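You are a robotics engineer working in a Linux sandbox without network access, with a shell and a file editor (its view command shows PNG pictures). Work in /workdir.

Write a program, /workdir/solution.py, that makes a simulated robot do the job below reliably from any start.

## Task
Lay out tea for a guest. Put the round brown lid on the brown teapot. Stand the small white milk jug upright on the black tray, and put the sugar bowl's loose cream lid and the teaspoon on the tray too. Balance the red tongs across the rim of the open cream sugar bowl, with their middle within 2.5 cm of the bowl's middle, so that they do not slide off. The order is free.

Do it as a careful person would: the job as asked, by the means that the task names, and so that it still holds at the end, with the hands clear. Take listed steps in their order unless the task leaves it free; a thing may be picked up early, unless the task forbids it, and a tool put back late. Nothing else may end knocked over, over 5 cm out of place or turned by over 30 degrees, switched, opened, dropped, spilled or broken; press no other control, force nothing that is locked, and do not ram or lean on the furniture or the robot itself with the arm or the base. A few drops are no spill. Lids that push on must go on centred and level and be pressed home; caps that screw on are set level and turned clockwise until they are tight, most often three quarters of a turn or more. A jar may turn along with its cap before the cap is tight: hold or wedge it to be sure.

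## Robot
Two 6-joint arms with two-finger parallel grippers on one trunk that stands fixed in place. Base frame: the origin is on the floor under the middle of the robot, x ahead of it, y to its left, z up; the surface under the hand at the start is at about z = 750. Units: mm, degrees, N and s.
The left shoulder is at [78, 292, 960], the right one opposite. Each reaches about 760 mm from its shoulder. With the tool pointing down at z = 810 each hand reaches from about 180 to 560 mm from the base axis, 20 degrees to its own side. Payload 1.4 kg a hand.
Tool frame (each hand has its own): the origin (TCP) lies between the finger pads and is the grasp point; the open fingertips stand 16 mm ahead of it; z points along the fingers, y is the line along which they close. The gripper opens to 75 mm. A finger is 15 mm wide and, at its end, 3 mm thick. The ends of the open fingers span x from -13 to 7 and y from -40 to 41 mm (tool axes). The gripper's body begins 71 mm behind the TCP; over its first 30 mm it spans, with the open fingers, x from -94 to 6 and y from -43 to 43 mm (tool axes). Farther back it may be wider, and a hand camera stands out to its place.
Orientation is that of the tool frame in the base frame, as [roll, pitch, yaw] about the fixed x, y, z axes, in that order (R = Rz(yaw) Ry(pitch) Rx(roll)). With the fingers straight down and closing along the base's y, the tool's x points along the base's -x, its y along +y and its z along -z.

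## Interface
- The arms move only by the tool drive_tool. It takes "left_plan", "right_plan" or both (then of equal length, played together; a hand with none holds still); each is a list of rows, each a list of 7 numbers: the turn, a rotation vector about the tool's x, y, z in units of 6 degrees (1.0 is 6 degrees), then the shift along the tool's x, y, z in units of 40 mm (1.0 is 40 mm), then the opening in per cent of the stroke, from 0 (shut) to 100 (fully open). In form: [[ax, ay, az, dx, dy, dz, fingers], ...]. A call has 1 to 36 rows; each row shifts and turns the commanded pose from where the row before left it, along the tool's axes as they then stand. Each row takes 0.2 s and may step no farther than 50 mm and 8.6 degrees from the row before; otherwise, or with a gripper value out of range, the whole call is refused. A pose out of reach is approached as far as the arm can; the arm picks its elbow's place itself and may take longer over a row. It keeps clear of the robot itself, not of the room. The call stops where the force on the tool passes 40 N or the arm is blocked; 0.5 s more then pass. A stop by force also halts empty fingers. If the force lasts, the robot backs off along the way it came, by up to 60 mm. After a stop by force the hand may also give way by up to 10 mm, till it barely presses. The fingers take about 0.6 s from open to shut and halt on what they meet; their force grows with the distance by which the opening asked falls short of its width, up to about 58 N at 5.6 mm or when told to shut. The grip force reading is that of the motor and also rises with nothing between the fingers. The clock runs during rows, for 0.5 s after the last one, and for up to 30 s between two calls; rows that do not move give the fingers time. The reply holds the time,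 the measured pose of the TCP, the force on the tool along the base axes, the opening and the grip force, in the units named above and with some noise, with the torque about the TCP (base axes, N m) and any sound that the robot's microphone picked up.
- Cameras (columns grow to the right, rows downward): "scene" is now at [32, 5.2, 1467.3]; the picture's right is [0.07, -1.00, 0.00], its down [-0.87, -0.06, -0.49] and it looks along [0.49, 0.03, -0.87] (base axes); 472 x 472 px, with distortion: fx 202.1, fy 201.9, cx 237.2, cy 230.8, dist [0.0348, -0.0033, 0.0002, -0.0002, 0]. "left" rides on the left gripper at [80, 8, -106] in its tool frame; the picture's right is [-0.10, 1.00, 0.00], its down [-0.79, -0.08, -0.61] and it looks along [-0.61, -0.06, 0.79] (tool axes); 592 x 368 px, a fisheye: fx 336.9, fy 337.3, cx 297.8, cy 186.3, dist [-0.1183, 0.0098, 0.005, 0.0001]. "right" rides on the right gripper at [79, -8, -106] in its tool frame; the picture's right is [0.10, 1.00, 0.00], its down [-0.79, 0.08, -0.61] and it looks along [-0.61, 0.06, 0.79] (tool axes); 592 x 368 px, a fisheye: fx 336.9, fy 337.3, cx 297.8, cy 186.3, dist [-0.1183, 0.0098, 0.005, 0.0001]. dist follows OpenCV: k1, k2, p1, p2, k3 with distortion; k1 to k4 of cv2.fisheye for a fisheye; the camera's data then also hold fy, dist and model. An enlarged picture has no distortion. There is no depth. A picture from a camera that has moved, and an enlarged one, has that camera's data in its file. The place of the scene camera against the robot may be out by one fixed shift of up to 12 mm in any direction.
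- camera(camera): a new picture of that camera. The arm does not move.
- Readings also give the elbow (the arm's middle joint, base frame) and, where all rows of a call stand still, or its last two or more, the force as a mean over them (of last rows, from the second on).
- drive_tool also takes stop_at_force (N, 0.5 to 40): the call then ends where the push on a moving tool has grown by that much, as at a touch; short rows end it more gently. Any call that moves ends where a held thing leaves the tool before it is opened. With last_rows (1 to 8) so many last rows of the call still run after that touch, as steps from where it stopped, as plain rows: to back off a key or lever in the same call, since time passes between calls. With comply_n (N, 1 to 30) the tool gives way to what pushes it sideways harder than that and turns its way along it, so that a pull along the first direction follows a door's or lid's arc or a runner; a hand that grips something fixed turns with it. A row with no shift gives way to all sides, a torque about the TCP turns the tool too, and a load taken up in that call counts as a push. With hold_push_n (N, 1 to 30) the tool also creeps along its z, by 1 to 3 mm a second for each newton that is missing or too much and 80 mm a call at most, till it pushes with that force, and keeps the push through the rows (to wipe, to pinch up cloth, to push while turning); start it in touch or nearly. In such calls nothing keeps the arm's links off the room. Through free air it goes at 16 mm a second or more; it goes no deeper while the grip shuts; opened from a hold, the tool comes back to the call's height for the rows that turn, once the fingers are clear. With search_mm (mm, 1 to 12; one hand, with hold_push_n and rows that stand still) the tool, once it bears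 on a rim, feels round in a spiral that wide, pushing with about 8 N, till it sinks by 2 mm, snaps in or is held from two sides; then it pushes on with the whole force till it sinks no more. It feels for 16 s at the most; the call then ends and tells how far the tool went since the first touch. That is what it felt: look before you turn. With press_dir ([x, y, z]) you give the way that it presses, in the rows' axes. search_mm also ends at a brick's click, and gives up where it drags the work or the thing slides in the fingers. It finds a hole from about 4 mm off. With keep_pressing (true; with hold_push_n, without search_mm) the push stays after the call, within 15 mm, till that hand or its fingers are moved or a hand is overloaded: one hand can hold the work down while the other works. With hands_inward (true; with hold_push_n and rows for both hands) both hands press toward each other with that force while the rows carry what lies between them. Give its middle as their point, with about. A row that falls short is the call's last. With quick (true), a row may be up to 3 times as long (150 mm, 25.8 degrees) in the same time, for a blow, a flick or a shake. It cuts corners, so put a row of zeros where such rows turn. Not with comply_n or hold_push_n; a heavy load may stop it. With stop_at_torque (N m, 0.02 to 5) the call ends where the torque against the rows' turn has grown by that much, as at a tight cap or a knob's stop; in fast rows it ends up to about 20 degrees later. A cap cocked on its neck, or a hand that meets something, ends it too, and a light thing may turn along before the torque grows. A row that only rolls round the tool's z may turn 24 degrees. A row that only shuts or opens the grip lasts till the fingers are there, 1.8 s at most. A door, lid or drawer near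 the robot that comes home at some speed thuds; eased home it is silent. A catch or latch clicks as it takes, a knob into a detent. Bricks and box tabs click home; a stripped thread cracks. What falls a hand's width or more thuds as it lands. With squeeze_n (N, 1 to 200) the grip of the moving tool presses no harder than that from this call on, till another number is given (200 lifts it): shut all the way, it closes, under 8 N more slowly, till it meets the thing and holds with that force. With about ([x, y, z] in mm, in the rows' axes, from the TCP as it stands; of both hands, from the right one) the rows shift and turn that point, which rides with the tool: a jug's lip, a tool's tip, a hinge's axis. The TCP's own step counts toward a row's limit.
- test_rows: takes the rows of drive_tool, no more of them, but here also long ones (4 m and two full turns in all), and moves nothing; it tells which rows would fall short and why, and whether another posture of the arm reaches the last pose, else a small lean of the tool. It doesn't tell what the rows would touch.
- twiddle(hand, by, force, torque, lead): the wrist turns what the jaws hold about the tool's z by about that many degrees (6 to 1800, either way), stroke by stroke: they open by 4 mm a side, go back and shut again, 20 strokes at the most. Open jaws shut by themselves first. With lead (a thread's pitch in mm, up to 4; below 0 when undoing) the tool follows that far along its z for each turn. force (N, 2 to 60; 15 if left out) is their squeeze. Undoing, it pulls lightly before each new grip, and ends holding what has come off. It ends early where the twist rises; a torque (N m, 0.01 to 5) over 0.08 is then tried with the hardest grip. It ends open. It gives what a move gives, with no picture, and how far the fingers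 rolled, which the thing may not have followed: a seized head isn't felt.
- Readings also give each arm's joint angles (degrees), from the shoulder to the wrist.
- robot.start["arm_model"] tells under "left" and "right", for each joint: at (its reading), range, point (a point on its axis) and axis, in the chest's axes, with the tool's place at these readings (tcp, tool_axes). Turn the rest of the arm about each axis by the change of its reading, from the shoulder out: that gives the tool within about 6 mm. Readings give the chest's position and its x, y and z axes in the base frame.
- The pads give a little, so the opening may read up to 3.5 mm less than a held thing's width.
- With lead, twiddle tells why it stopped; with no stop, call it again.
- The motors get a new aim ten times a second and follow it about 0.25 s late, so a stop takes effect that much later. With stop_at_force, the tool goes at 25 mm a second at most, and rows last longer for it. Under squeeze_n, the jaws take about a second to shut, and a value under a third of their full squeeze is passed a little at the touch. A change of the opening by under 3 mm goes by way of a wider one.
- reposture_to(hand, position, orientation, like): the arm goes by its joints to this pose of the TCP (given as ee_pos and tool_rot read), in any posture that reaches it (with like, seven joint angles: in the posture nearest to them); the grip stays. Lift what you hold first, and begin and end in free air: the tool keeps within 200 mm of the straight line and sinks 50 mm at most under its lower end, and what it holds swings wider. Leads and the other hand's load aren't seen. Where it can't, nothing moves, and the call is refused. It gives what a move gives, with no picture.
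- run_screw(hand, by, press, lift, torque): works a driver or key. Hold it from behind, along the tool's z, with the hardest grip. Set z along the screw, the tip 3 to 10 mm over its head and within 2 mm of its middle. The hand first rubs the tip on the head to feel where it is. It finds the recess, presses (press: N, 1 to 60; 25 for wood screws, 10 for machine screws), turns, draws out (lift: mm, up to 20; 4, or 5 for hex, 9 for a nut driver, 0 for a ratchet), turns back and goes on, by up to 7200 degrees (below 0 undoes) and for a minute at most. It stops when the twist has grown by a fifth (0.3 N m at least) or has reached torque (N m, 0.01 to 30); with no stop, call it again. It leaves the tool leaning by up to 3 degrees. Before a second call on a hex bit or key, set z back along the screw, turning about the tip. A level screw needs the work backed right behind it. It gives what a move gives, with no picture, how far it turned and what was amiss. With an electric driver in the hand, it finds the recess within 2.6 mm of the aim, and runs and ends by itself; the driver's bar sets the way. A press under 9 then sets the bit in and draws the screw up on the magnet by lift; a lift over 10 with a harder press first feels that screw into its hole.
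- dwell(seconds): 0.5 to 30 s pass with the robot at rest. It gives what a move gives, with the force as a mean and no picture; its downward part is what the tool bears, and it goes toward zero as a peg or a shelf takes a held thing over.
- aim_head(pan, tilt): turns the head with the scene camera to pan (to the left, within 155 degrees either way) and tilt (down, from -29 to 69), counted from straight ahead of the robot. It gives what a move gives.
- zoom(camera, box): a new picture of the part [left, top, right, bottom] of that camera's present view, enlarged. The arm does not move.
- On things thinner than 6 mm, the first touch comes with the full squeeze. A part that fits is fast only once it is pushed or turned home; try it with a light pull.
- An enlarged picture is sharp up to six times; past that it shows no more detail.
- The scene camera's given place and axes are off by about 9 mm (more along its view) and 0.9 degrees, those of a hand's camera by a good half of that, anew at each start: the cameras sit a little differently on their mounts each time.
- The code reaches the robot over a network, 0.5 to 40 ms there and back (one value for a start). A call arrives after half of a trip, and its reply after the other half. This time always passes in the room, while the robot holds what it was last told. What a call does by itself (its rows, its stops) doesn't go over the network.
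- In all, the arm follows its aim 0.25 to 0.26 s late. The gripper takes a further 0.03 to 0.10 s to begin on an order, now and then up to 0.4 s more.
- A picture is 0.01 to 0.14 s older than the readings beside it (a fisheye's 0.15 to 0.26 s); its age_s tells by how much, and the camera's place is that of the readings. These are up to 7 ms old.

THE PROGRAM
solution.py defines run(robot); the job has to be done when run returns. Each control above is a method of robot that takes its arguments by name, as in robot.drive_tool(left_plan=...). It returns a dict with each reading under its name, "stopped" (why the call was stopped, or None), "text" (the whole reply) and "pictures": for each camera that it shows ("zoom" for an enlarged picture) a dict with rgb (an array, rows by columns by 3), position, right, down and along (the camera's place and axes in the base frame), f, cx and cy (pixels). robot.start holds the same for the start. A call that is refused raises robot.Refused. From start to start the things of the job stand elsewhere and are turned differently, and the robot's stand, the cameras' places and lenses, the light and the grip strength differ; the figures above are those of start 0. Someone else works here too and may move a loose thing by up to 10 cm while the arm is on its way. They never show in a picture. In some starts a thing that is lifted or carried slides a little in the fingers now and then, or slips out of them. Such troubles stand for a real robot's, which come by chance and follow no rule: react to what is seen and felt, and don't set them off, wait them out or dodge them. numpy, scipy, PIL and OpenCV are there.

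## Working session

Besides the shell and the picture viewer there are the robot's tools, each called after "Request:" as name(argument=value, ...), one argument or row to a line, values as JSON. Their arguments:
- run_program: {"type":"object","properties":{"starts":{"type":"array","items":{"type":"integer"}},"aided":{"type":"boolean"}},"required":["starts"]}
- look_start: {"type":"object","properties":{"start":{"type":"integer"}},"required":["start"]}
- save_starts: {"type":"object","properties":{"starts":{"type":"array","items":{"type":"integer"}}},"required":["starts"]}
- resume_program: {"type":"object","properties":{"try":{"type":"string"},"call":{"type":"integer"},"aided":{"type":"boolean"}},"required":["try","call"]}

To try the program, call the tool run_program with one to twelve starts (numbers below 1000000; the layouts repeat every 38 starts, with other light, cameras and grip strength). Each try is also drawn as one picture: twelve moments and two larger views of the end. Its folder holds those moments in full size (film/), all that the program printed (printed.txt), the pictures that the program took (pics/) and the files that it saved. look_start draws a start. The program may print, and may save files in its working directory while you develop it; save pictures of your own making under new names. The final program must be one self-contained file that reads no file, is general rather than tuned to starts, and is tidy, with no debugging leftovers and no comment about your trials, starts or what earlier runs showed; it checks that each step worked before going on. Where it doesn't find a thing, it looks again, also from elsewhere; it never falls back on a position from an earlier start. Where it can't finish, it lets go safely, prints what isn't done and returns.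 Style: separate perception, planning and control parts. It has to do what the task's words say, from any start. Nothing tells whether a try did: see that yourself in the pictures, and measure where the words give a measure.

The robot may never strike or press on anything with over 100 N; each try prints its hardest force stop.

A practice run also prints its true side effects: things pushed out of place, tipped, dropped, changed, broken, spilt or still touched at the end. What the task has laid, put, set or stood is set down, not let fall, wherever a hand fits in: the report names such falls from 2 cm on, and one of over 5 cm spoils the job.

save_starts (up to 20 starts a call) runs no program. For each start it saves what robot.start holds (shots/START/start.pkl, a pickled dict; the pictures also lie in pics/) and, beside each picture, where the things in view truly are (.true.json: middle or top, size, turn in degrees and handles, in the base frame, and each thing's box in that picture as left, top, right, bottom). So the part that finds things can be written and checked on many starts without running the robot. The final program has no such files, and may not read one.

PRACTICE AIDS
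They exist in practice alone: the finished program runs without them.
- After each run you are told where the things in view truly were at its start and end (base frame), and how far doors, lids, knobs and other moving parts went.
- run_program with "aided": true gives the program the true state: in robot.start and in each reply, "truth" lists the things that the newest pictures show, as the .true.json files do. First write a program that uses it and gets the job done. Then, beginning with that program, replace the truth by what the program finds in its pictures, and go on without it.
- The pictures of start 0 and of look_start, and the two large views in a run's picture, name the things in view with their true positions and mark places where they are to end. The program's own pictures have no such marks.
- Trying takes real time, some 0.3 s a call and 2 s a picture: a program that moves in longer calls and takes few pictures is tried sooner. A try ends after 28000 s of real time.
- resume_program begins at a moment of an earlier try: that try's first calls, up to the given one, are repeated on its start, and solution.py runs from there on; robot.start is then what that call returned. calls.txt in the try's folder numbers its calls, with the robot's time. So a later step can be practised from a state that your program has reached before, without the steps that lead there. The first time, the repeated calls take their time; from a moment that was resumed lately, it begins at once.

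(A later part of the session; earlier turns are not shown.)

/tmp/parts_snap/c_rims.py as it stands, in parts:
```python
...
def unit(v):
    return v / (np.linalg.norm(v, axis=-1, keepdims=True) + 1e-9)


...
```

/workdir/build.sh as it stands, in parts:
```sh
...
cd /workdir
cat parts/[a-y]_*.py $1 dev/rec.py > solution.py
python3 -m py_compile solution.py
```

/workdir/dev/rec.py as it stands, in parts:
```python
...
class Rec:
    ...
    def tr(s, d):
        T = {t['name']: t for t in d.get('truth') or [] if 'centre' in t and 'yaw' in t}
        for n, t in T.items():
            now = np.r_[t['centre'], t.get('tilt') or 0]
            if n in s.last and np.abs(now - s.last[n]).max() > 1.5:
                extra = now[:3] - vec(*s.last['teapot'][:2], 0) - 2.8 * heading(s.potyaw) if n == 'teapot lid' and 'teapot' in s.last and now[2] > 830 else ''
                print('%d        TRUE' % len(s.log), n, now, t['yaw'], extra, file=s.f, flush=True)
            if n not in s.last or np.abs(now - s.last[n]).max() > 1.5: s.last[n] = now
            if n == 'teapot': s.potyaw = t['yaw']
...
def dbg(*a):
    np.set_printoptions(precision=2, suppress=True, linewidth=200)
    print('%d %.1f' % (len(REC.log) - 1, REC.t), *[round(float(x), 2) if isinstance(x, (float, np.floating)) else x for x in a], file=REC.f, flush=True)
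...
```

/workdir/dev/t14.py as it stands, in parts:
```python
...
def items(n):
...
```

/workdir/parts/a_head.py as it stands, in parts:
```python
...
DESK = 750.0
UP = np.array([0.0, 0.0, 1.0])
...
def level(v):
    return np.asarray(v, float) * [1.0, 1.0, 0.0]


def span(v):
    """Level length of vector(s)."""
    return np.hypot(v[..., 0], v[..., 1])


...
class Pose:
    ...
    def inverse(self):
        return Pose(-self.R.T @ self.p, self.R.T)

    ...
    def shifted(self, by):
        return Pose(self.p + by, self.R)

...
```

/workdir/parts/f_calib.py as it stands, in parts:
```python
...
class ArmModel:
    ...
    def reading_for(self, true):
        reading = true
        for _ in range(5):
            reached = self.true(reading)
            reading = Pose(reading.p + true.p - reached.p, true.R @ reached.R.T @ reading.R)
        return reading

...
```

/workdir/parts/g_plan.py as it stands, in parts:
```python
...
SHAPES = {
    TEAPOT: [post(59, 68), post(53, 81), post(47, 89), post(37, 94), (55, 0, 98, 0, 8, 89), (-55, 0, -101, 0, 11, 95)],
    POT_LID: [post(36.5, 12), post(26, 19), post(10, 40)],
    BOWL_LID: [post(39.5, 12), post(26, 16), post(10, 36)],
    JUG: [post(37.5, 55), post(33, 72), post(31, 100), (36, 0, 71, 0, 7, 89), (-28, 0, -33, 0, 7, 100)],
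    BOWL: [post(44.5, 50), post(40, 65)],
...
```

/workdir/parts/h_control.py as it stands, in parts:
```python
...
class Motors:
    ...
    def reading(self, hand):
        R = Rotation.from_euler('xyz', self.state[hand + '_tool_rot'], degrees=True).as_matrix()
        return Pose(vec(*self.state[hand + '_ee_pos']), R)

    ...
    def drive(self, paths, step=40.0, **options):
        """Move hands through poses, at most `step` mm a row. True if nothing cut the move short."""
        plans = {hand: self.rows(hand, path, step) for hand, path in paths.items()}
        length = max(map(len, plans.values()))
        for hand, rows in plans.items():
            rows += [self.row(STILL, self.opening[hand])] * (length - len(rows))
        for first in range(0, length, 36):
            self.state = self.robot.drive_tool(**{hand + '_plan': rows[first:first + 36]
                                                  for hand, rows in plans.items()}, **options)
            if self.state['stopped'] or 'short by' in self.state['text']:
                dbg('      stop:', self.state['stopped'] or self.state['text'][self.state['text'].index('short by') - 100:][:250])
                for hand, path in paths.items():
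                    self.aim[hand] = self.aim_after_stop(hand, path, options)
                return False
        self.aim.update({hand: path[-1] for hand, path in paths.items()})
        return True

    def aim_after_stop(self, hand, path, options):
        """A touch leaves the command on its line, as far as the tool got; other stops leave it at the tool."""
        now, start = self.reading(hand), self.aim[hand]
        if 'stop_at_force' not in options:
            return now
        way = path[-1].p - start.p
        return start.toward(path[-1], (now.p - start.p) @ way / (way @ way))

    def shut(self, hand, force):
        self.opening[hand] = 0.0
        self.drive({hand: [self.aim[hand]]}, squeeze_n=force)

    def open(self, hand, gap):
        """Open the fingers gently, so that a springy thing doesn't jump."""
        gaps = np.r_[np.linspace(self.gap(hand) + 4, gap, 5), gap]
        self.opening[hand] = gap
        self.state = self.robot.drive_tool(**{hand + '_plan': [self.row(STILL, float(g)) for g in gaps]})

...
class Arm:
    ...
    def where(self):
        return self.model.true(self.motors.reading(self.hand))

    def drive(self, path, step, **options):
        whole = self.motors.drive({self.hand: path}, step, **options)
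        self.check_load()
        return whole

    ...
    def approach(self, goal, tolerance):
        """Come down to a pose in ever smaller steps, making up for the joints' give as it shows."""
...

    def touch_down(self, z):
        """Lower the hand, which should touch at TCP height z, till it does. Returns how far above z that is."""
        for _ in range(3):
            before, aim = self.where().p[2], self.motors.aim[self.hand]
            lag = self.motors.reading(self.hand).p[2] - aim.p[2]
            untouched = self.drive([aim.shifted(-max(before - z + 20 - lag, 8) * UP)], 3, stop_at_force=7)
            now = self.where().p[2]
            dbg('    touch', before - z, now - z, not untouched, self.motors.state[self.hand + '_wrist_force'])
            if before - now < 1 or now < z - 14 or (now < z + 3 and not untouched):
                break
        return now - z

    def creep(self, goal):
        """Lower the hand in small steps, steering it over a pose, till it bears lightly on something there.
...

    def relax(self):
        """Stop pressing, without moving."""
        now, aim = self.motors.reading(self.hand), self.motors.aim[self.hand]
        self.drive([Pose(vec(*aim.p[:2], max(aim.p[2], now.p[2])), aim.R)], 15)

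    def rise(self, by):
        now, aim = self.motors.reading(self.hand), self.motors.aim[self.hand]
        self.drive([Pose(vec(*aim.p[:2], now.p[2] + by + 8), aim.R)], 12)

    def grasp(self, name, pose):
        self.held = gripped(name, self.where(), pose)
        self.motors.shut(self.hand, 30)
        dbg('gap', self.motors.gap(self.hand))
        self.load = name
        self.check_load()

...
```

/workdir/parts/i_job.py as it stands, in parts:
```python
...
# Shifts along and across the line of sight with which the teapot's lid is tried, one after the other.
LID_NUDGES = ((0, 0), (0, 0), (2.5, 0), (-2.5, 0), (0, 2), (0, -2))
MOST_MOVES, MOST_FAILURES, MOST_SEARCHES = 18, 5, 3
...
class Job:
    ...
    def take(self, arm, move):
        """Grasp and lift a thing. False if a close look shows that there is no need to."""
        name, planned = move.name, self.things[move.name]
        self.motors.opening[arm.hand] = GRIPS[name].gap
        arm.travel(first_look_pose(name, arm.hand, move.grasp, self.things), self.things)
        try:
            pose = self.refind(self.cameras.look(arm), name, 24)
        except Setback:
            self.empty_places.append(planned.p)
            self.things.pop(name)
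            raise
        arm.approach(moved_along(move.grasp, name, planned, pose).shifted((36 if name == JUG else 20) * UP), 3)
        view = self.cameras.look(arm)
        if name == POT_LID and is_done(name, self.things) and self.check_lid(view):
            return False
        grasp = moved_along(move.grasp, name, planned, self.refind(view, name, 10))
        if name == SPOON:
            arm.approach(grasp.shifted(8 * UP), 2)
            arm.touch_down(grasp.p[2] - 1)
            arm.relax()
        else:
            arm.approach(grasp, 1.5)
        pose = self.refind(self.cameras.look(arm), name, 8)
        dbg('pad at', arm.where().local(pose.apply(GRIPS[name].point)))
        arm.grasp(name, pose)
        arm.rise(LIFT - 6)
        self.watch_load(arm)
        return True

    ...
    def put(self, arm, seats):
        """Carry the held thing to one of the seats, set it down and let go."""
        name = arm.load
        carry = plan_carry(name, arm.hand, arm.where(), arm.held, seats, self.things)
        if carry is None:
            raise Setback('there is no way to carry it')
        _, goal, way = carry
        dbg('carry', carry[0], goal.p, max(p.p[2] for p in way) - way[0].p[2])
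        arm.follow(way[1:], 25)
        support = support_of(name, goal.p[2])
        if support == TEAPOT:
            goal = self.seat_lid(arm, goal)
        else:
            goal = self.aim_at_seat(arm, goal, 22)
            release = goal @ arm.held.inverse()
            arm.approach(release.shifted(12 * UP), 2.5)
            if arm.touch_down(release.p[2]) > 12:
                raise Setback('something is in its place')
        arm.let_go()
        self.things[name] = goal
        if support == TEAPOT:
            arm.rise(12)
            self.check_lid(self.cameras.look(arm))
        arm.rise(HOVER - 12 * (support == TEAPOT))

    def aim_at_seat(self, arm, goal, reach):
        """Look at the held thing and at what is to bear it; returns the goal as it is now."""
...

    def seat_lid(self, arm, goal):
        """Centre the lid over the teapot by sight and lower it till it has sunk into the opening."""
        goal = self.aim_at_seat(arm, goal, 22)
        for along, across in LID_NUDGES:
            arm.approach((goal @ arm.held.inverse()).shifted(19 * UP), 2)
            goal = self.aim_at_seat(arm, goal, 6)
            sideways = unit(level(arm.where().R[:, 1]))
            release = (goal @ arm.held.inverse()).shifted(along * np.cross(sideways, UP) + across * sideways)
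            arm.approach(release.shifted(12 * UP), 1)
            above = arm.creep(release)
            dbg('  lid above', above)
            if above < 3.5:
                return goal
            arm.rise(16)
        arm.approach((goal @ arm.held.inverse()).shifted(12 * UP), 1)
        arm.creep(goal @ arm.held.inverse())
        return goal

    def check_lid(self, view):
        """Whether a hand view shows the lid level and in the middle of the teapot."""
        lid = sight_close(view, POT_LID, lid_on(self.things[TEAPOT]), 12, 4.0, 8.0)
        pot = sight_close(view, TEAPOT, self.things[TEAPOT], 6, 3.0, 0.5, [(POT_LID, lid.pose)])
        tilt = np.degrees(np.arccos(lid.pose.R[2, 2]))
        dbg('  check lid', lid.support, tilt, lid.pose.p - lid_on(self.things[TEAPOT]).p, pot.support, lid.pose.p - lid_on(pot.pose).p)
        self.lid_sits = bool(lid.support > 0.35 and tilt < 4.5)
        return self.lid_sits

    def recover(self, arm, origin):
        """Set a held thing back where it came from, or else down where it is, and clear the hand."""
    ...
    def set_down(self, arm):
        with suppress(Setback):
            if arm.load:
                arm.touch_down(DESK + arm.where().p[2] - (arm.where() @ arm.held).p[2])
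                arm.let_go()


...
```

```bash
cd /workdir && cp solution.py /tmp/sol_015.py; grep -v -e ' miss ' -e 'creep' runs/015_start2/dbg.txt | cut -c1-220
```

```text
15        TRUE stoneware cup [769. 275. 785.   0.] 44.0 
21 19.3 mount [-3.43  0.98  0.72]
28        TRUE stoneware cup [769. 187. 785.   0.] 111.0 
31 35.0 mount [3.47 4.53 2.78]
31 35.0 calib {'left': 13, 'right': 13} [ 10.77  -3.1  -12.19   1.1   -0.35   0.54] [ 0.37 -0.54  0.13 -0.56  0.48  0.49  0.23  0.12  0.54 -0.33 -0.24 -0.  ] [ 0.85 -0.43  0.42 -1.97 -1.74  0.86  0.21  0.11  0.5   0.06 -
40 35.0   tongs 0.87
40 35.0   spoon 1.02
40 35.0 survey 8 19 {'tray': [416.9, -269.3, 750.0, 90.1], 'sugar bowl': [368.8, 97.8, 750.0, 0.0], 'milk jug': [546.8, -57.5, 750.0, 0.0], 'sugar bowl lid': [582.4, 62.9, 750.0, 0.0], 'teapot': [541.9, 359.2, 750.0, -48
40 35.0 MOVE teapot lid left 2.12 True 30.0 [569.79 179.67 791.66] [541.93 359.16 834.  ]
41        TRUE stoneware cup [868. 187. 785.   0.] -23.0 
43 49.0   locate teapot lid 0.78 [-0.15 -1.74 -0.51] [-0.01 -0.  ]
48 52.9   locate teapot lid 0.68 [-1.16 -0.65  0.47] [-0.01 -0.  ]
53 56.7   locate teapot lid 0.74 [-0.53  0.17  0.75] [-0. -0.]
53 56.7 pad at [-0.02  1.31  8.21]
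54 58.8 gap 18.7
55        TRUE teapot lid [559. 175. 786.   3.] 92.0 
57 61.2   held 18.7 0.83 [-0.45 -0.15  9.29] tilt [-0.18  0.17  0.1 ]
57 61.2 carry 2.17 [541.93 359.16 834.  ] 97.95
58        TRUE teapot lid [535. 352. 882.   1.] 112.0 [ -3.87  -2.92 882.  ]
60 68.5   held 18.7 0.79 [0.81 0.08 8.1 ] tilt [ 0.4  -0.52 -0.23]
60 68.5   locate teapot 0.81 [ 0.02  2.96 -2.43] [-0.   -0.01]
61        TRUE teapot lid [538. 357. 871.   1.] 112.0 [ -0.87   2.08 871.  ]
62        TRUE teapot lid [544. 358. 872.   0.] 112.0 [  5.13   3.08 872.  ]
63        TRUE teapot lid [543. 357. 870.   1.] 112.0 [  4.13   2.08 870.  ]
64        TRUE teapot lid [539. 357. 866.   1.] 112.0 [  0.13   2.08 866.  ]
68 74.1   held 18.7 0.76 [0.98 0.05 7.85] tilt [-0.12  0.13  0.07]
68 74.1   locate teapot 0.83 [ 0.91 -1.48  0.56] [-0.01 -0.02]
69        TRUE teapot lid [544. 358. 870.   0.] 112.0 [  5.13   3.08 870.  ]
70        TRUE teapot lid [543. 358. 866.   0.] 112.0 [  4.13   3.08 866.  ]
71        TRUE teapot lid [541. 357. 865.   1.] 112.0 [  2.13   2.08 865.  ]
73        TRUE teapot lid [541. 357. 863.   0.] 112.0 [  2.13   2.08 863.  ]
74        TRUE teapot lid [541. 357. 861.   0.] 112.0 [  2.13   2.08 861.  ]
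77        TRUE teapot lid [543. 357. 860.   1.] 112.0 [  4.13   2.08 860.  ]
79        TRUE teapot lid [546. 358. 860.   2.] 112.0 [  7.13   3.08 860.  ]
79        TRUE teapot [539. 358. 799.   3.] -48.0 
80 83.2   lid above 6.69
81        TRUE teapot lid [531. 354. 868.   2.] 112.0 [ -9.87  -1.92 868.  ]
81        TRUE teapot [537. 357. 797.   0.] -48.0 
82        TRUE teapot lid [542. 356. 878.   0.] 112.0 [  3.13   1.08 878.  ]
83        TRUE teapot lid [544. 355. 878.   1.] 112.0 [  5.13   0.08 878.  ]
84        TRUE teapot lid [544. 356. 875.   0.] 112.0 [  5.13   1.08 875.  ]
85        TRUE teapot lid [542. 356. 872.   0.] 112.0 [  3.13   1.08 872.  ]
87 88.5   held 18.7 0.75 [ 0.94 -0.01  7.82] tilt [ 0.1  -0.01 -0.06]
87 88.5   locate teapot 0.8 [-0.66  1.17 -0.35] [-0.01 -0.01]
88        TRUE teapot lid [540. 355. 865.   1.] 112.0 [  1.13   0.08 865.  ]
89        TRUE teapot lid [541. 356. 863.   1.] 112.0 [  2.13   1.08 863.  ]
90        TRUE teapot lid [542. 356. 861.   0.] 112.0 [  3.13   1.08 861.  ]
93        TRUE teapot lid [544. 357. 860.   1.] 112.0 [  5.13   2.08 860.  ]
94        TRUE teapot lid [542. 356. 859.   1.] 112.0 [  3.13   1.08 859.  ]
96        TRUE teapot lid [546. 357. 859.   2.] 112.0 [  7.13   2.08 859.  ]
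96        TRUE teapot [540. 358. 799.   3.] -48.0 
96 95.3   lid above 6.89
97        TRUE teapot lid [531. 354. 869.   2.] 112.0 [-10.87  -1.92 869.  ]
97        TRUE teapot [537. 357. 797.   0.] -48.0 
98        TRUE teapot lid [541. 356. 876.   0.] 112.0 [  2.13   1.08 876.  ]
99        TRUE teapot lid [543. 356. 876.   0.] 112.0 [  4.13   1.08 876.  ]
100        TRUE teapot lid [544. 357. 874.   1.] 112.0 [  5.13   2.08 874.  ]
101        TRUE teapot lid [542. 357. 872.   0.] 112.0 [  3.13   2.08 872.  ]
103 100.6   held 18.7 0.7 [ 0.96 -0.07  7.86] tilt [-0.24  0.29  0.13]
103 100.6   locate teapot 0.8 [0.39 0.14 0.26] [-0.01 -0.01]
104        TRUE teapot lid [543. 357. 865.   0.] 112.0 [  4.13   2.08 865.  ]
106        TRUE teapot lid [542. 357. 861.   1.] 112.0 [  3.13   2.08 861.  ]
107        TRUE teapot lid [545. 358. 862.   0.] 112.0 [  6.13   3.08 862.  ]
114        TRUE teapot lid [546. 357. 860.   2.] 112.0 [  7.13   2.08 860.  ]
117 111.2   lid above 7.78
118        TRUE teapot lid [528. 355. 869.   2.] 112.0 [-10.87   0.08 869.  ]
119        TRUE teapot lid [543. 357. 883.   1.] 112.0 [  4.13   2.08 883.  ]
120        TRUE teapot lid [544. 357. 878.   1.] 112.0 [  5.13   2.08 878.  ]
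121        TRUE teapot lid [543. 357. 872.   1.] 112.0 [  4.13   2.08 872.  ]
123 115.8   held 18.7 0.77 [ 0.86 -0.18  8.08] tilt [ 0.02 -0.36 -0.01]
123 115.8   locate teapot 0.87 [ 0.07 -0.1  -0.35] [-0.01 -0.01]
124        TRUE teapot lid [540. 356. 865.   1.] 112.0 [  1.13   1.08 865.  ]
125        TRUE teapot lid [538. 356. 862.   1.] 112.0 [ -0.87   1.08 862.  ]
127        TRUE teapot lid [539. 356. 859.   1.] 112.0 [  0.13   1.08 859.  ]
128        TRUE teapot lid [539. 356. 855.   1.] 112.0 [  0.13   1.08 855.  ]
130        TRUE teapot lid [541. 356. 854.   1.] 112.0 [  2.13   1.08 854.  ]
133 123.4   lid above 2.41
136        TRUE stoneware cup [877. 279. 785.   0.] -90.0 
137        TRUE stoneware cup [868. 187. 785.   0.] -23.0 
138 128.4   check lid 0.66 0.72 [ 2.6  -0.03  2.28] 0.75 [ 1.29 -0.09  1.4 ]
139        TRUE stoneware cup [877. 279. 785.   0.] -90.0 
149 132.9   tongs 0.87
149 132.9   spoon 1.12
149 132.9 survey 8 32 {'tray': [416.9, -269.3, 750.0, 90.1], 'sugar bowl': [368.8, 97.8, 750.0, 0.0], 'milk jug': [546.8, -57.3, 750.0, 0.0], 'sugar bowl lid': [582.4, 62.9, 750.0, 0.0], 'teapot': [544.6, 361.2, 747.7, -
149 132.9 MOVE sugar bowl lid left 2.32 True 30.0 [577.82  64.99 788.66] [ 380.71 -189.41  755.  ]
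150        TRUE stoneware cup [868. 187. 785.   0.] -23.0 
152 144.9   locate sugar bowl lid 0.79 [-2.21 -1.65  1.68] [0. 0.]
156 147.7   locate sugar bowl lid 0.74 [ 0.2   0.12 -0.37] [0.   0.01]
160 150.6   locate sugar bowl lid 0.76 [-0.04  0.78  0.13] [0.   0.01]
160 150.6 pad at [ 0.04 -0.11 10.33]
161 152.8 gap 18.7
162        TRUE sugar bowl lid [565.  65. 778.   3.] -18.0 
164 155.2   held 18.7 0.83 [-0.65  0.01  9.02] tilt [-0.08 -0.88  0.04]
164 155.2 carry 3.61 [ 380.71 -189.41  755.  ] 56.85
165        TRUE sugar bowl lid [ 377. -187.  796.    1.] -50.0 
167 162.1   held 18.7 0.89 [-0.41  0.06  7.95] tilt [-0.22 -0.13  0.12]
167 162.1   tray 25 [ 1.85 10.11 17.88] [ 35.07 142.64 183.19]
168        TRUE sugar bowl lid [ 377. -188.  785.    1.] -50.0 
169        TRUE sugar bowl lid [ 378. -190.  782.    1.] -50.0 
170 164.7       stop: stopped in row 2 (left hand): the force on the tool changed by as much as was asked; the commanded pose now lies on the row's line, as far along as the tool got
170 164.7     touch 14.71 13.03 True [-0.8, 0.9, -0.9]
171        TRUE sugar bowl lid [ 377. -188.  780.    1.] -50.0 
171 165.7       stop: stopped in row 2 (left hand): the force on the tool changed by as much as was asked; the commanded pose now lies on the row's line, as far along as the tool got
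171 165.7     touch 13.03 12.63 True [-6.1, 8.5, -0.4]
171 165.7 SETBACK something is in its place
172        TRUE sugar bowl lid [ 377. -189.  795.    2.] -50.0 
172 166.6 carry 2.12 [582.37  62.92 750.  ] 9.29
173        TRUE sugar bowl lid [577.  55. 796.   1.] -18.0 
175 173.2   held 18.7 0.86 [-0.91 -0.33  9.3 ] tilt [-0.34  0.34  0.18]
176        TRUE sugar bowl lid [578.  60. 781.   1.] -18.0 
177        TRUE sugar bowl lid [579.  61. 768.   0.] -18.0 
177 176.4       stop: stopped in row 8 (left hand): the force on the tool changed by as much as was asked; the commanded pose now lies on the row's line, as far along as the tool got
177 176.4     touch 14.5 2.13 True [-0.5, 0.0, -0.2]
190 185.0   tongs 0.87
190 185.0   spoon 1.12
190 185.0 survey 8 32 {'tray': [416.9, -269.3, 750.0, 90.1], 'sugar bowl': [368.8, 97.8, 750.0, 0.0], 'milk jug': [546.8, -57.4, 750.0, 0.0], 'sugar bowl lid': [585.4, 64.9, 750.0, 0.0], 'teapot': [538.2, 361.2, 747.7, -
190 185.0 MOVE sugar bowl lid left 2.43 True 30.0 [580.46  65.28 788.66] [ 380.71 -189.41  755.  ]
193 196.4   locate sugar bowl lid 0.78 [-1.65 -0.46  1.85] [0. 0.]
197 199.2   locate sugar bowl lid 0.79 [ 0.06  1.15 -0.07] [0. 0.]
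201 202.0   locate sugar bowl lid 0.82 [ 0.26 -0.11 -0.25] [-0.  0.]
201 202.0 pad at [ 0.51 -0.96 11.07]
202        TRUE sugar bowl lid [580.  63. 768.   0.] -18.0 
202 204.1 gap 18.7
203        TRUE sugar bowl lid [569.  68. 777.   3.] -18.0 
205 206.2   held 18.7 0.79 [-1.63 -0.04  9.01] tilt [ 0.13 -1.5  -0.08]
205 206.2 carry 3.77 [ 380.71 -189.41  755.  ] 58.01
206        TRUE sugar bowl lid [ 379. -188.  798.    1.] -70.0 
208 213.2   held 18.7 0.89 [-1.27 -0.07  7.44] tilt [-0.14  0.22  0.08]
208 213.2   tray 31 [ 1.88  5.85 17.09] [ 33.88 138.53 177.72]
209        TRUE sugar bowl lid [ 379. -189.  785.    1.] -70.0 
210        TRUE sugar bowl lid [ 377. -187.  779.    1.] -70.0 
211        TRUE sugar bowl lid [ 377. -189.  773.    1.] -70.0 
211 216.4       stop: stopped in row 6 (left hand): the force on the tool changed by as much as was asked; the commanded pose now lies on the row's line, as far along as the tool got
211 216.4     touch 11.82 5.72 True [-1.2, 1.7, 0.1]
212 217.3       stop: stopped in row 2 (left hand): the force on the tool changed by as much as was asked; the commanded pose now lies on the row's line, as far along as the tool got
212 217.3     touch 5.72 5.73 True [-2.3, 2.9, 0.0]
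225 228.1   tongs 0.87
225 228.1   spoon 1.12
225 228.1 survey 8 33 {'tray': [416.9, -269.3, 750.0, 90.1], 'sugar bowl': [368.8, 97.8, 750.0, 0.0], 'milk jug': [546.8, -57.3, 750.0, 0.0], 'sugar bowl lid': [383.3, -186.4, 755.0, 0.0], 'teapot': [553.8, 365.7, 747.7,
225 228.1 MOVE teaspoon right 3.81 True 5.0 [384.88 -29.87 767.96] [ 417.11 -369.33  755.  ]
228        TRUE stoneware cup [769. 187. 785.   0.] 111.0 
228 239.2   locate teaspoon 1.06 [-3.11  0.    0.  ] 0.0
232 242.0   locate teaspoon 1.04 [ 2.   -1.33  0.  ] 0.0
236 245.3       stop: stopped in row 2 (right hand): the force on the tool changed by as much as was asked; the commanded pose now lies on the row's line, as far along as the tool got
236 245.3     touch 8.42 8.23 True [-1.4, -0.3, 0.5]
239 247.1   locate teaspoon 1.05 [-0.22 -0.22  0.  ] 0.0
239 247.1 pad at [ 1.47 -0.88 17.43]
240        TRUE teaspoon [378. -29. 757.   2.] 146.0 
240 249.6 gap 5.1
241        TRUE teaspoon [375. -31. 777.   3.] 146.0 
243 251.8 carry 3.58 [ 417.11 -369.33  755.  ] 41.3
244        TRUE teaspoon [ 409. -364.  792.    2.] -170.0 
246 258.4   tray 66 [12.62 24.42 38.28] [ 40.77 143.77 186.88]
247        TRUE teaspoon [ 409. -367.  780.    1.] -171.0 
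248        TRUE teaspoon [ 409. -367.  777.    1.] -171.0 
249        TRUE teaspoon [ 415. -368.  762.    1.] -171.0 
249 262.5       stop: stopped in row 10 (right hand): the force on the tool changed by as much as was asked; the commanded pose now lies on the row's line, as far along as the tool got
249 262.5     touch 12.55 -1.61 True [1.2, -0.3, 0.1]
262 270.0   tongs 0.87
262 270.0   spoon 0.94
262 270.0 survey 8 42 {'tray': [416.9, -269.3, 750.0, 90.1], 'sugar bowl': [368.8, 97.8, 750.0, 0.0], 'milk jug': [546.8, -57.4, 750.0, 0.0], 'sugar bowl lid': [383.3, -186.2, 755.0, 0.0], 'teapot': [543.2, 360.2, 747.7,
262 270.0 MOVE milk jug right 2.64 True 25.0 [542.64 -57.84 837.06] [ 416.93 -289.33  755.  ]
265 280.9   locate milk jug 0.74 [-0.6  -1.72 -1.48] [-0.01  0.  ]
268 283.1   locate milk jug 0.73 [ 1.05 -1.84 -0.05] [-0.01  0.  ]
272        TRUE stoneware cup [868. 187. 785.   0.] -23.0 
272 286.2   locate milk jug 0.58 [-0.63  0.71  0.22] [ 0. -0.]
272 286.2 pad at [-1.06  1.49  8.92]
273 287.6 gap 61.6
274        TRUE milk jug [548. -67. 814.   3.] 0.0 
276 289.8   held 61.6 0.53 [-2.21 -0.33  9.43] tilt [-0.04  1.41  0.01]
276 289.8 carry 3.19 [ 416.93 -289.33  755.  ] 4.26
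277        TRUE milk jug [ 415. -286.  825.    1.] -5.0 
279 296.5   held 61.6 0.69 [-0.59  0.61  4.95] tilt [ 1.   -0.8  -0.49]
279 296.5   tray 9 [10.86 13.88 20.62] [ 95.29 165.84 207.04]
280        TRUE milk jug [ 428. -290.  821.    1.] -5.0 
281        TRUE milk jug [ 431. -289.  819.    2.] -5.0 
282        TRUE milk jug [ 436. -290.  805.    2.] -5.0 
282 300.7       stop: stopped in row 9 (right hand): the force on the tool changed by as much as was asked; the commanded pose now lies on the row's line, as far along as the tool got
282 300.7     touch 14.0 1.56 True [0.5, -0.4, 0.9]
284        TRUE milk jug [ 436. -288.  805.    0.] -5.0 
295 308.1   tongs 0.87
295 308.1   spoon 0.8
295 308.1 survey 8 48 {'tray': [417.1, -268.4, 750.0, 90.8], 'sugar bowl': [368.8, 97.8, 750.0, 0.0], 'milk jug': [424.7, -285.7, 755.0, -6.0], 'sugar bowl lid': [383.3, -186.2, 755.0, 0.0], 'teapot': [544.1, 360.5, 747.
295 308.1 MOVE tongs left 2.19 True 5.0 [318.99 320.02 773.96] [368.49 102.8  809.  ]
298 317.6   locate tongs 0.68 [-1.33  5.78  0.  ] -1.5
301 319.7   locate tongs 0.72 [0.   0.89 0.  ] 0.62
305 322.4   locate tongs 0.66 [0.22 0.44 0.  ] -0.5
305 322.4 pad at [ 0.47 -1.63 10.5 ]
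306        TRUE tongs [312. 305. 765.   0.] -99.0 
306 325.2 gap 14.1
307        TRUE tongs [306. 305. 788.   2.] -99.0 
309 327.4 carry 1.39 [368.49 102.8  809.  ] 65.57
310        TRUE tongs [361. 106. 848.   1.] 139.0 
310        TRUE stoneware cup [769. 275. 785.   0.] 44.0 
312 334.1   locate sugar bowl 0.71 [-1.65 -1.49  3.1 ] [ 0. -0.]
313        TRUE tongs [361. 103. 842.   1.] 139.0 
314        TRUE tongs [360. 104. 824.   0.] 138.0 
314 338.1       stop: stopped in row 12 (left hand): the force on the tool changed by as much as was asked; the commanded pose now lies on the row's line, as far along as the tool got
314 338.1     touch 15.3 -3.75 True [0.0, 0.4, 0.1]
316        TRUE tongs [354.  96. 824.   0.] 146.0 
327 347.9   tongs 0.9
327 347.9   spoon 0.8
327 347.9 survey 8 42 {'tray': [417.1, -268.4, 750.0, 90.8], 'sugar bowl': [367.1, 97.5, 753.1, 0.0], 'milk jug': [424.5, -285.6, 755.0, -6.0], 'sugar bowl lid': [383.3, -186.2, 755.0, 0.0], 'teapot': [539.7, 358.5, 747.
```

View /workdir/runs/015_start2/film.png

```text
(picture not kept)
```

```bash
cd /workdir && sed -n '/^60 /,/^134 /p' runs/015_start2/dbg.txt | grep -e miss -e creep -e above | cut -c1-120 | head -70
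```

```text
60 68.5     miss [  5.22   4.17 -12.3 ] [0.2  0.27 0.12]
61 69.4     miss [ 2.52 -1.03 -0.7 ] [ 0.12 -0.65 -0.08]
62 70.1     miss [-3.68 -0.43 -2.1 ] [-0.09  0.54  0.07]
63 70.9     miss [-1.98 -0.83 -0.  ] [0.2  0.27 0.02]
64 71.6     miss [1.32 0.67 3.8 ] [ 0.27 -0.43  0.12]
65 72.4     miss [1.82 0.87 3.7 ] [ 0.28 -0.53 -0.08]
66 73.1     miss [1.22 0.17 2.3 ] [ 0.1  -0.45 -0.08]
68 74.1     miss [ 2.26 -0.84 -4.4 ] [-0.02 -0.59  0.02]
69 75.0     miss [-2.44 -0.94 -6.5 ] [-0.15  0.6   0.02]
70 75.8     miss [-1.04 -0.74 -3.6 ] [-0.13  0.41  0.02]
71 76.5     miss [ 0.76  0.36 -1.5 ] [-0.08  0.01  0.12]
71 76.5     creep [  0.73   0.36 -13.53] 13.73 [1.8, 0.6, 0.0]
72 77.2     creep [ -0.87   0.16 -13.63] 10.73 [0.8, 0.8, 1.3]
73 78.0     creep [  0.53   0.26 -11.33] 7.73 [1.0, -0.1, 1.4]
74 78.7     creep [ 0.43 -0.04 -9.33] 4.73 [3.1, 0.2, 1.6]
75 79.5     creep [-0.27  0.16 -8.43] 1.73 [1.9, 1.7, 2.7]
76 80.2     creep [-0.37  0.16 -8.23] -1.27 [2.0, 0.5, 3.6]
77 80.9     creep [-1.87 -0.34 -7.63] -4.27 [-0.3, 0.0, 6.2]
78 81.7     creep [-1.97 -0.64 -7.33] -7.27 [-1.2, 0.2, 6.5]
79 82.4     creep [-4.07 -1.44 -7.13] -10.27 [2.9, 0.5, 8.0]
80 83.2     creep [-2.27 -0.74 -6.73] -13.27 [0.9, 0.4, 7.9]
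80 83.2   lid above 6.69
81 84.5     miss [10.08  2.87  1.62] [-0.01 -1.5  -0.13]
82 85.2     miss [ 0.08 -0.13 -7.58] [-0.22  0.49 -0.23]
83 86.0     miss [-1.72  0.27 -7.08] [ 0.    0.82 -0.18]
84 86.7     miss [-2.32  1.07 -4.08] [-0.25  0.79  0.17]
85 87.5     miss [-0.12 -0.23 -1.58] [-0.12  0.3   0.12]
87 88.5     miss [-0.72  0.88 -8.81] [-0.    0.33  0.12]
88 89.4     miss [ 1.28  0.78 -1.61] [ 0.06 -0.27  0.02]
89 90.1     miss [-0.32 -0.32  0.19] [ 0.04 -0.07  0.02]
89 90.1     creep [ -0.35  -0.32 -11.84] 7.5 [3.0, 0.6, 1.0]
90 90.9     creep [-0.65 -0.02 -9.54] 4.5 [0.9, -1.2, 1.1]
91 91.6     creep [-0.95 -0.42 -8.84] 1.5 [1.4, -1.6, 2.6]
92 92.3     creep [-1.15 -0.52 -8.34] -1.5 [3.3, -0.3, 4.6]
93 93.1     creep [-2.05 -0.52 -7.74] -4.5 [3.3, -0.4, 5.1]
94 93.8     creep [-0.95 -0.22 -7.44] -7.5 [-1.7, -0.6, 5.6]
95 94.6     creep [-1.85 -0.32 -7.34] -10.5 [1.7, -1.0, 5.9]
96 95.3     creep [-3.85 -1.12 -6.94] -13.5 [0.8, 0.0, 7.3]
96 95.3   lid above 6.89
97 96.7     miss [ 9.    1.78 -0.19] [ 0.29 -1.66  0.07]
98 97.4     miss [ 0.2   0.38 -6.49] [0.09 0.23 0.07]
99 98.1     miss [-1.9   0.28 -6.09] [0.06 0.53 0.07]
100 98.9     miss [-2.4  -1.32 -4.69] [ 0.02  0.93 -0.03]
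101 99.6     miss [-0.6  -0.52 -2.09] [ 0.07  0.43 -0.03]
103 100.6     miss [ 2.82 -0.3  -8.3 ] [-0.14 -0.09 -0.03]
104 101.5     miss [ 0.92 -0.4  -1.1 ] [-0.14 -0.09 -0.03]
105 102.3     miss [ 1.02 -0.3  -0.1 ] [-0.12 -0.29 -0.03]
106 103.0     miss [ 1.32 -0.2   2.6 ] [-0.09 -0.58 -0.03]
107 103.8     miss [-1.08 -0.3   1.3 ] [-0.15  0.01  0.07]
108 104.5     miss [-1.08 -0.1   1.4 ] [-0.15  0.01  0.07]
109 105.2     miss [-2.08 -0.5   2.1 ] [-0.02  0.43  0.07]
110 106.0     creep [-1.71 -0.2  -9.83] 8.81 [-2.5, 0.1, -0.2]
111 106.7     creep [-1.91 -0.1  -9.83] 5.81 [4.8, 1.0, 1.7]
112 107.5     creep [-1.91 -0.   -9.43] 2.81 [4.7, 0.5, 3.8]
113 108.2     creep [-1.71  0.3  -8.93] -0.19 [4.4, 0.5, 4.0]
114 109.0     creep [-1.41 -0.   -8.73] -3.19 [6.4, 0.6, 4.5]
115 109.8     creep [-1.21 -0.2  -8.53] -6.19 [3.1, -0.3, 5.4]
116 110.5     creep [-0.91  0.3  -8.13] -9.19 [3.7, -0.2, 5.8]
117 111.2     creep [-1.31 -0.4  -7.83] -12.19 [1.0, 0.9, 6.8]
117 111.2   lid above 7.78
118 112.6     miss [12.26  0.82  0.62] [ 0.14 -1.87 -0.28]
119 113.3     miss [ -1.34  -0.18 -12.98] [-0.06  0.73 -0.13]
120 114.1     miss [-2.14 -0.48 -7.18] [-0.05  0.63 -0.23]
121 114.8     miss [-1.34 -0.28 -1.68] [-0.11  0.42  0.12]
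123 115.8     miss [-3.55 -0.48 -8.6 ] [-0.12  0.69  0.12]
124 116.7     miss [-1.25  0.92 -1.8 ] [0.1  0.31 0.22]
125 117.5     miss [1.15 0.22 1.7 ] [0.13 0.01 0.12]
126 118.2     miss [0.65 0.02 1.8 ] [0.12 0.11 0.12]
126 118.2     creep [  0.61   0.01 -10.23] 7.23 [0.3, 0.0, 0.3]
127 119.0     creep [-0.39  0.21 -7.13] 4.23 [-3.2, -0.2, -0.2]
```

```bash
cd /workdir && for s in 1 4; do grep -v -e ' miss ' -e 'creep' -e stoneware -e survey -e 'stop:' -e '  tongs' -e '  spoon' -e mount -e calib runs/015_start$s/dbg.txt | grep -e 'TRUE teapot' -e touch -e above -e 'pad at' -e check -e MOVE -e 'TRUE tongs' -e 'TRUE sugar bowl \[' | cut -c1-130; done
```

```text
40 34.5 MOVE teapot lid left 2.14 True 35.0 [595.13 215.26 791.19] [642.85 386.33 834.  ]
57 58.2 pad at [-4.96  0.17  9.33]
59        TRUE teapot lid [588. 216. 781.   2.] 62.0 
62        TRUE teapot lid [635. 381. 881.   0.] 79.0 [ -0.8   -6.21 881.  ]
65        TRUE teapot lid [635. 387. 870.   0.] 80.0 [ -0.8   -0.21 870.  ]
68        TRUE teapot lid [635. 388. 860.   0.] 80.0 [ -0.8    0.79 860.  ]
69        TRUE teapot lid [637. 389. 860.   1.] 80.0 [  1.2    1.79 860.  ]
70        TRUE teapot lid [635. 388. 854.   0.] 80.0 [ -0.8    0.79 854.  ]
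71        TRUE teapot lid [637. 389. 854.   1.] 80.0 [  1.2    1.79 854.  ]
77 78.6   lid above 1.92
82 83.2   check lid 0.68 0.29 [0.5  0.76 3.28] 0.68 [-3.13 -1.74  2.82]
93 88.2 MOVE sugar bowl lid left 2.08 True 30.0 [531.08  68.06 788.66] [ 376.17 -193.25  755.  ]
105 106.5 pad at [-2.31 -0.58  9.89]
115 120.4     touch 14.24 5.46 True [1.5, -1.5, 0.3]
116 121.3     touch 5.46 5.35 True [1.6, -1.7, -0.5]
129 131.7 MOVE teaspoon right 4.2 True 10.0 [328.24 -16.16 767.85] [ 411.78 -373.33  755.  ]
138 150.8     touch 11.4 0.64 True [0.3, -0.4, 1.5]
141 152.6 pad at [ 1.73 -1.65  9.33]
152 168.5     touch 10.78 -1.87 True [-0.2, 0.4, 0.5]
165 176.0 MOVE milk jug right 2.5 True 35.0 [589.07 -55.68 836.19] [ 448.   -272.75  755.  ]
176 193.4 pad at [1.72 0.58 9.57]
186 207.7     touch 12.79 0.87 True [1.0, 0.5, -1.0]
199 215.1 MOVE tongs left 2.56 True 5.0 [448.81 296.43 773.96] [298.78 125.33 809.  ]
210 232.9 pad at [ 1.2  -1.35 11.78]
211        TRUE tongs [440. 282. 765.   0.] -98.0 
212        TRUE tongs [434. 283. 786.   2.] -98.0 
215        TRUE tongs [292. 126. 848.   0.] -53.0 
218        TRUE tongs [294. 124. 846.   0.] -52.0 
219        TRUE tongs [295. 123. 844.   1.] -52.0 
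220        TRUE tongs [294. 122. 824.   1.] -52.0 
220 248.7     touch 15.48 -4.48 True [1.1, -0.2, 1.8]
222        TRUE tongs [302. 130. 824.   0.] -43.0 
40 33.7 MOVE teapot lid left 1.86 True 30.0 [550.15 202.58 791.66] [601.49 427.15 834.  ]
56 56.1 pad at [-4.38  0.48  7.66]
58        TRUE teapot lid [536. 208. 787.   2.] -59.0 
61        TRUE teapot lid [583. 429. 878.   1.] -32.0 [ -2.4   -4.58 878.  ]
64        TRUE teapot lid [584. 433. 874.   0.] -32.0 [ -1.4   -0.58 874.  ]
67        TRUE teapot lid [583. 433. 867.   0.] -32.0 [ -2.4   -0.58 867.  ]
68        TRUE teapot lid [583. 433. 859.   1.] -32.0 [ -2.4   -0.58 859.  ]
70        TRUE teapot lid [581. 432. 860.   1.] -32.0 [ -4.4   -1.58 860.  ]
71        TRUE teapot lid [581. 433. 866.   1.] -32.0 [ -4.4   -0.58 866.  ]
73        TRUE teapot lid [584. 434. 867.   1.] -32.0 [ -1.4    0.42 867.  ]
75        TRUE teapot lid [581. 433. 861.   1.] -32.0 [ -4.4   -0.58 861.  ]
76        TRUE teapot lid [583. 434. 861.   1.] -32.0 [ -2.4    0.42 861.  ]
78        TRUE teapot lid [583. 434. 857.   1.] -32.0 [ -2.4    0.42 857.  ]
80        TRUE teapot lid [584. 434. 854.   1.] -32.0 [ -1.4    0.42 854.  ]
85 82.4   lid above -0.48
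90 86.9   check lid 0.82 0.68 [2.28 0.44 0.18] 0.76 [-0.66  1.09  0.85]
101 91.5 MOVE sugar bowl lid left 2.84 True 30.0 [583.92  86.69 788.66] [ 344.38 -153.75  755.  ]
112 108.4 pad at [ 0.87  1.11 12.54]
122 124.5     touch 15.07 7.29 True [2.7, -2.4, 0.8]
123 126.3     touch 7.29 7.16 True [-0.1, 1.2, 0.0]
136 136.4 MOVE teaspoon right 3.62 True 10.0 [402.87  33.71 767.85] [ 368.13 -335.77  755.  ]
147 155.2     touch 9.95 -2.7 False [-0.5, 0.2, 6.3]
148 156.3     touch -2.7 -3.1 False [1.3, 0.2, 9.6]
151 158.2 pad at [ 0.31 -0.48  7.61]
161 173.7     touch 14.76 -1.39 True [-0.5, 0.5, 0.3]
174 181.0 MOVE milk jug right 2.88 True 30.0 [540.57 -17.83 836.66] [ 373.54 -256.4   755.  ]
185 198.0 pad at [ 3.41 -0.    6.92]
195 211.9     touch 13.34 0.75 True [-0.6, 0.1, -1.1]
208 219.0 MOVE tongs left 2.54 True 10.0 [392.67 465.59 773.85] [334.68 231.5  809.  ]
219 234.0 pad at [ 1.97 -0.93 10.13]
220        TRUE tongs [373. 453. 765.   0.] -98.0 
221        TRUE tongs [367. 450. 782.   2.] -98.0 
224        TRUE tongs [319. 241. 846.   4.] 159.0 
227        TRUE tongs [320. 232. 844.   5.] 158.0 
228        TRUE tongs [319. 232. 841.   5.] 158.0 
229        TRUE tongs [320. 232. 824.   0.] 158.0 
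229 249.5     touch 14.82 -4.95 True [0.1, 0.9, -0.4]
231        TRUE tongs [323. 224. 824.   0.] 165.0 
231        TRUE sugar bowl [333. 227. 782.   0.] -100.0 
```

```bash
cd /workdir && python3 - <<'E'
import re
p='parts/h_control.py'; s=open(p).read()
a=s.index("    def touch_down(self, z):"); b=s.index("    def relax(self):")
s=s[:a]+'''    def creep(self, goal, step=4.0):
        """Lower the hand in small steps, steering it over a pose, till it bears lightly on something.

        The joints are soft, so a touch shows as the hand falling behind its command. Friction does the
        same for a moment, so more is asked where no touch is expected. Returns the height over the pose.
        """
        want, behind = self.model.reading_for(goal), -6.0
        for _ in range(40):
            now, aim = self.motors.reading(self.hand).p, self.motors.aim[self.hand]
            above = now[2] - want.p[2]
            dbg('    creep', want.p - now, now[2] - aim.p[2], behind, self.motors.state[self.hand + '_wrist_force'])
            if behind > (4 if above < 5 else 9) or above < -14:
                break
            if not self.drive([aim.shifted(0.8 * level(want.p - now) * (behind < 4) - step * UP)], 15):
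                break
            sunk = now[2] - self.motors.reading(self.hand).p[2]
            behind = 0.0 if sunk > step / 2 else behind + step - sunk
        return self.where().p[2] - goal.p[2]

'''+s[b:]
a=s.index("                for hand, path in paths.items():\n                    self.aim[hand] = self.aim_after_stop"); b=s.index("                return False\n")
s=s[:a]+"                self.aim.update({hand: self.reading(hand) for hand in paths})\n"+s[b:]
a=s.index("    def aim_after_stop"); b=s.index("    def shut(")
s=s[:a]+s[b:]
open(p,'w').write(s)

p='parts/i_job.py'; s=open(p).read()
s=s.replace('''            arm.approach(grasp.shifted(8 * UP), 2)
            arm.touch_down(grasp.p[2] - 1)
''','''            dbg('  touch', arm.creep(grasp))
''')
s=s.replace('''            arm.approach(release.shifted(12 * UP), 2.5)
            if arm.touch_down(release.p[2]) > 12:
''','''            above = arm.creep(release)
            dbg('  touch', above)
            if above > 12:
''')
a=s.index("    def seat_lid"); b=s.index("    def check_lid")
s=s[:a]+'''    def seat_lid(self, arm, goal):
        """Feel the height of the teapot's rim with the lid, then centre the lid and let it sink into the opening.

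        The camera tells well in which direction the rim lies, but less well how far; the felt height settles that.
        """
        goal = self.aim_at_seat(arm, goal, 22)
        rim = None
        for along, across in LID_NUDGES:
            arm.approach((goal @ arm.held.inverse()).shifted((LID_SINK + 12) * UP), 2.5)
            goal = self.aim_at_seat(arm, goal, 6)
            on_rim = (goal @ arm.held.inverse()).shifted(LID_SINK * UP)
            sight = (arm.where() @ arm.model.mount).p - goal.p - 8 * UP
            ahead = -unit(level(sight))
            if rim is None:
                beside = on_rim.shifted(7 * np.cross(UP, ahead))
                arm.approach(beside.shifted(9 * UP), 2)
                rim = on_rim.p[2] + arm.creep(beside, 3.0)
                arm.rise(3)
            dbg('  rim', rim - on_rim.p[2], 'ahead', ahead[:2], span(sight) / sight[2])
            on_rim = on_rim.shifted((rim - on_rim.p[2]) * sight / sight[2] + along * ahead + across * np.cross(UP, ahead))
            arm.approach(on_rim.shifted(6 * UP), 1)
            above = arm.creep(on_rim, 3.0)
            dbg('  lid above', above)
            if above < -LID_SINK / 2:
                break
        return goal

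'''+s[b:]
s=s.replace("LID_NUDGES = ((0, 0), (0, 0), (2.5, 0), (-2.5, 0), (0, 2), (0, -2))","LID_NUDGES = ((0, 0), (0, 0), (-2.5, 0), (2.5, 0), (0, 2), (0, -2))\nLID_SINK = 6.5")
s=s.replace('''                arm.touch_down(DESK + arm.where().p[2] - (arm.where() @ arm.held).p[2])
''','''                arm.creep(arm.where().shifted((DESK - (arm.where() @ arm.held).p[2]) * UP))
''')
open(p,'w').write(s)
s=open('dev/rec.py').read()
s=s.replace("        for n, t in T.items():\n","        for n, t in T.items():\n            if n not in SHAPES: continue\n")
s=s.replace("np.abs(now - s.last[n]).max() > 1.5:\n                extra","np.abs(now - s.last[n]).max() > (0.5 if n == 'teapot lid' else 1.5):\n                extra")
s=s.replace("if n not in s.last or np.abs(now - s.last[n]).max() > 1.5: s.last[n] = now","if n not in s.last or np.abs(now - s.last[n]).max() > (0.5 if n == 'teapot lid' else 1.5): s.last[n] = now")
open('dev/rec.py','w').write(s)
E
cat parts/f_calib.py | head -70; ./build.sh
```

```text
# ======================================================================================
# Calibration
# ======================================================================================

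# An arm's errors: six joint zeros, sag at shoulder, elbow and wrist, and the camera's turn on its mount.
ARM_MEAN = vec(0, 0, 0, 0, 0, 0, 0.25, 0.1, 0.5, -0.25, -0.3, 0)
ARM_SPREAD = vec(0.9, 1.1, 1.5, 2.2, 1.3, 3.2, 0.2, 0.2, 0.35, 0.5, 0.4, 0.3)
HEAD_SPREAD = vec(12, 12, 15, 1, 1, 1)
PLAY = 0.25


@dataclass
class ArmModel:
    """Maps the motors' reading of a hand's pose to where the hand truly is, and back."""
    hand: str
    mount: Pose = None
    errors: np.ndarray = field(default_factory=ARM_MEAN.copy)

    def true(self, reading):
        joints = joints_for(self.hand, reading.p, reading.R)[0]
        levers = np.sin(np.radians(np.cumsum(joints[1:4]))) * [UPPER_ARM, FOREARM[0], 150]
        sag = self.errors[6:9] * np.cumsum(levers[::-1])[::-1] / [400, 300, 100]
        return pose_at(self.hand, joints + self.errors[:6] + np.r_[0, sag, 0, 0])

    def reading_for(self, true):
        reading = true
        for _ in range(5):
            reached = self.true(reading)
            reading = Pose(reading.p + true.p - reached.p, true.R @ reached.R.T @ reading.R)
        return reading

    def camera(self, reading):
        tips, R = FINGER_APEXES.mean(0), turn(self.errors[9:])
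        return self.true(reading) @ Pose(tips - R @ tips, R) @ self.mount


@dataclass
class Look:
    """A hand camera's picture with the hand's reading."""
    hand: str
    reading: Pose
    view: View


def corrected(pose, errors):
    return Pose(pose.p + errors[:3], turn(errors[3:]) @ pose.R)


def rim_centre(name, pose):
    return pose.apply(RIMS[name][0].height * UP)


def rough_turn(looks, arm, things):
    """The turn of a hand camera, in its own axes, that brings most expected rims onto rims in its pictures."""
    reach, steps = 90, np.arange(-11, 11.1, 0.7)
    turns = np.stack(np.meshgrid(steps, steps, np.arange(-8, 8.1, 2)), -1).reshape(-1, 3)
    matrices = Rotation.from_rotvec(turns, degrees=True).as_matrix()
    score = -0.002 * (turns**2).sum(1)
    for look in looks:
        view = look.view.seen_from(arm.camera(look.reading))
        for name, pose in things.items():
            centre = rim_centre(name, pose)
            if np.abs(view.project(centre) - view.centre).max() < 330 and np.linalg.norm(centre - view.pose.p) < 560:
                votes = cv2.dilate(np.maximum(rim_votes(view, name, pose, reach) - 0.3, 0), np.ones((15, 15)))
                shifts = view.project(view.pose.apply(view.pose.local(centre) @ matrices)) - view.project(centre)
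                score = score + sample(np.pad(blur(votes, 3), 1), shifts + reach + 1)
    return turns[score.argmax()]
```

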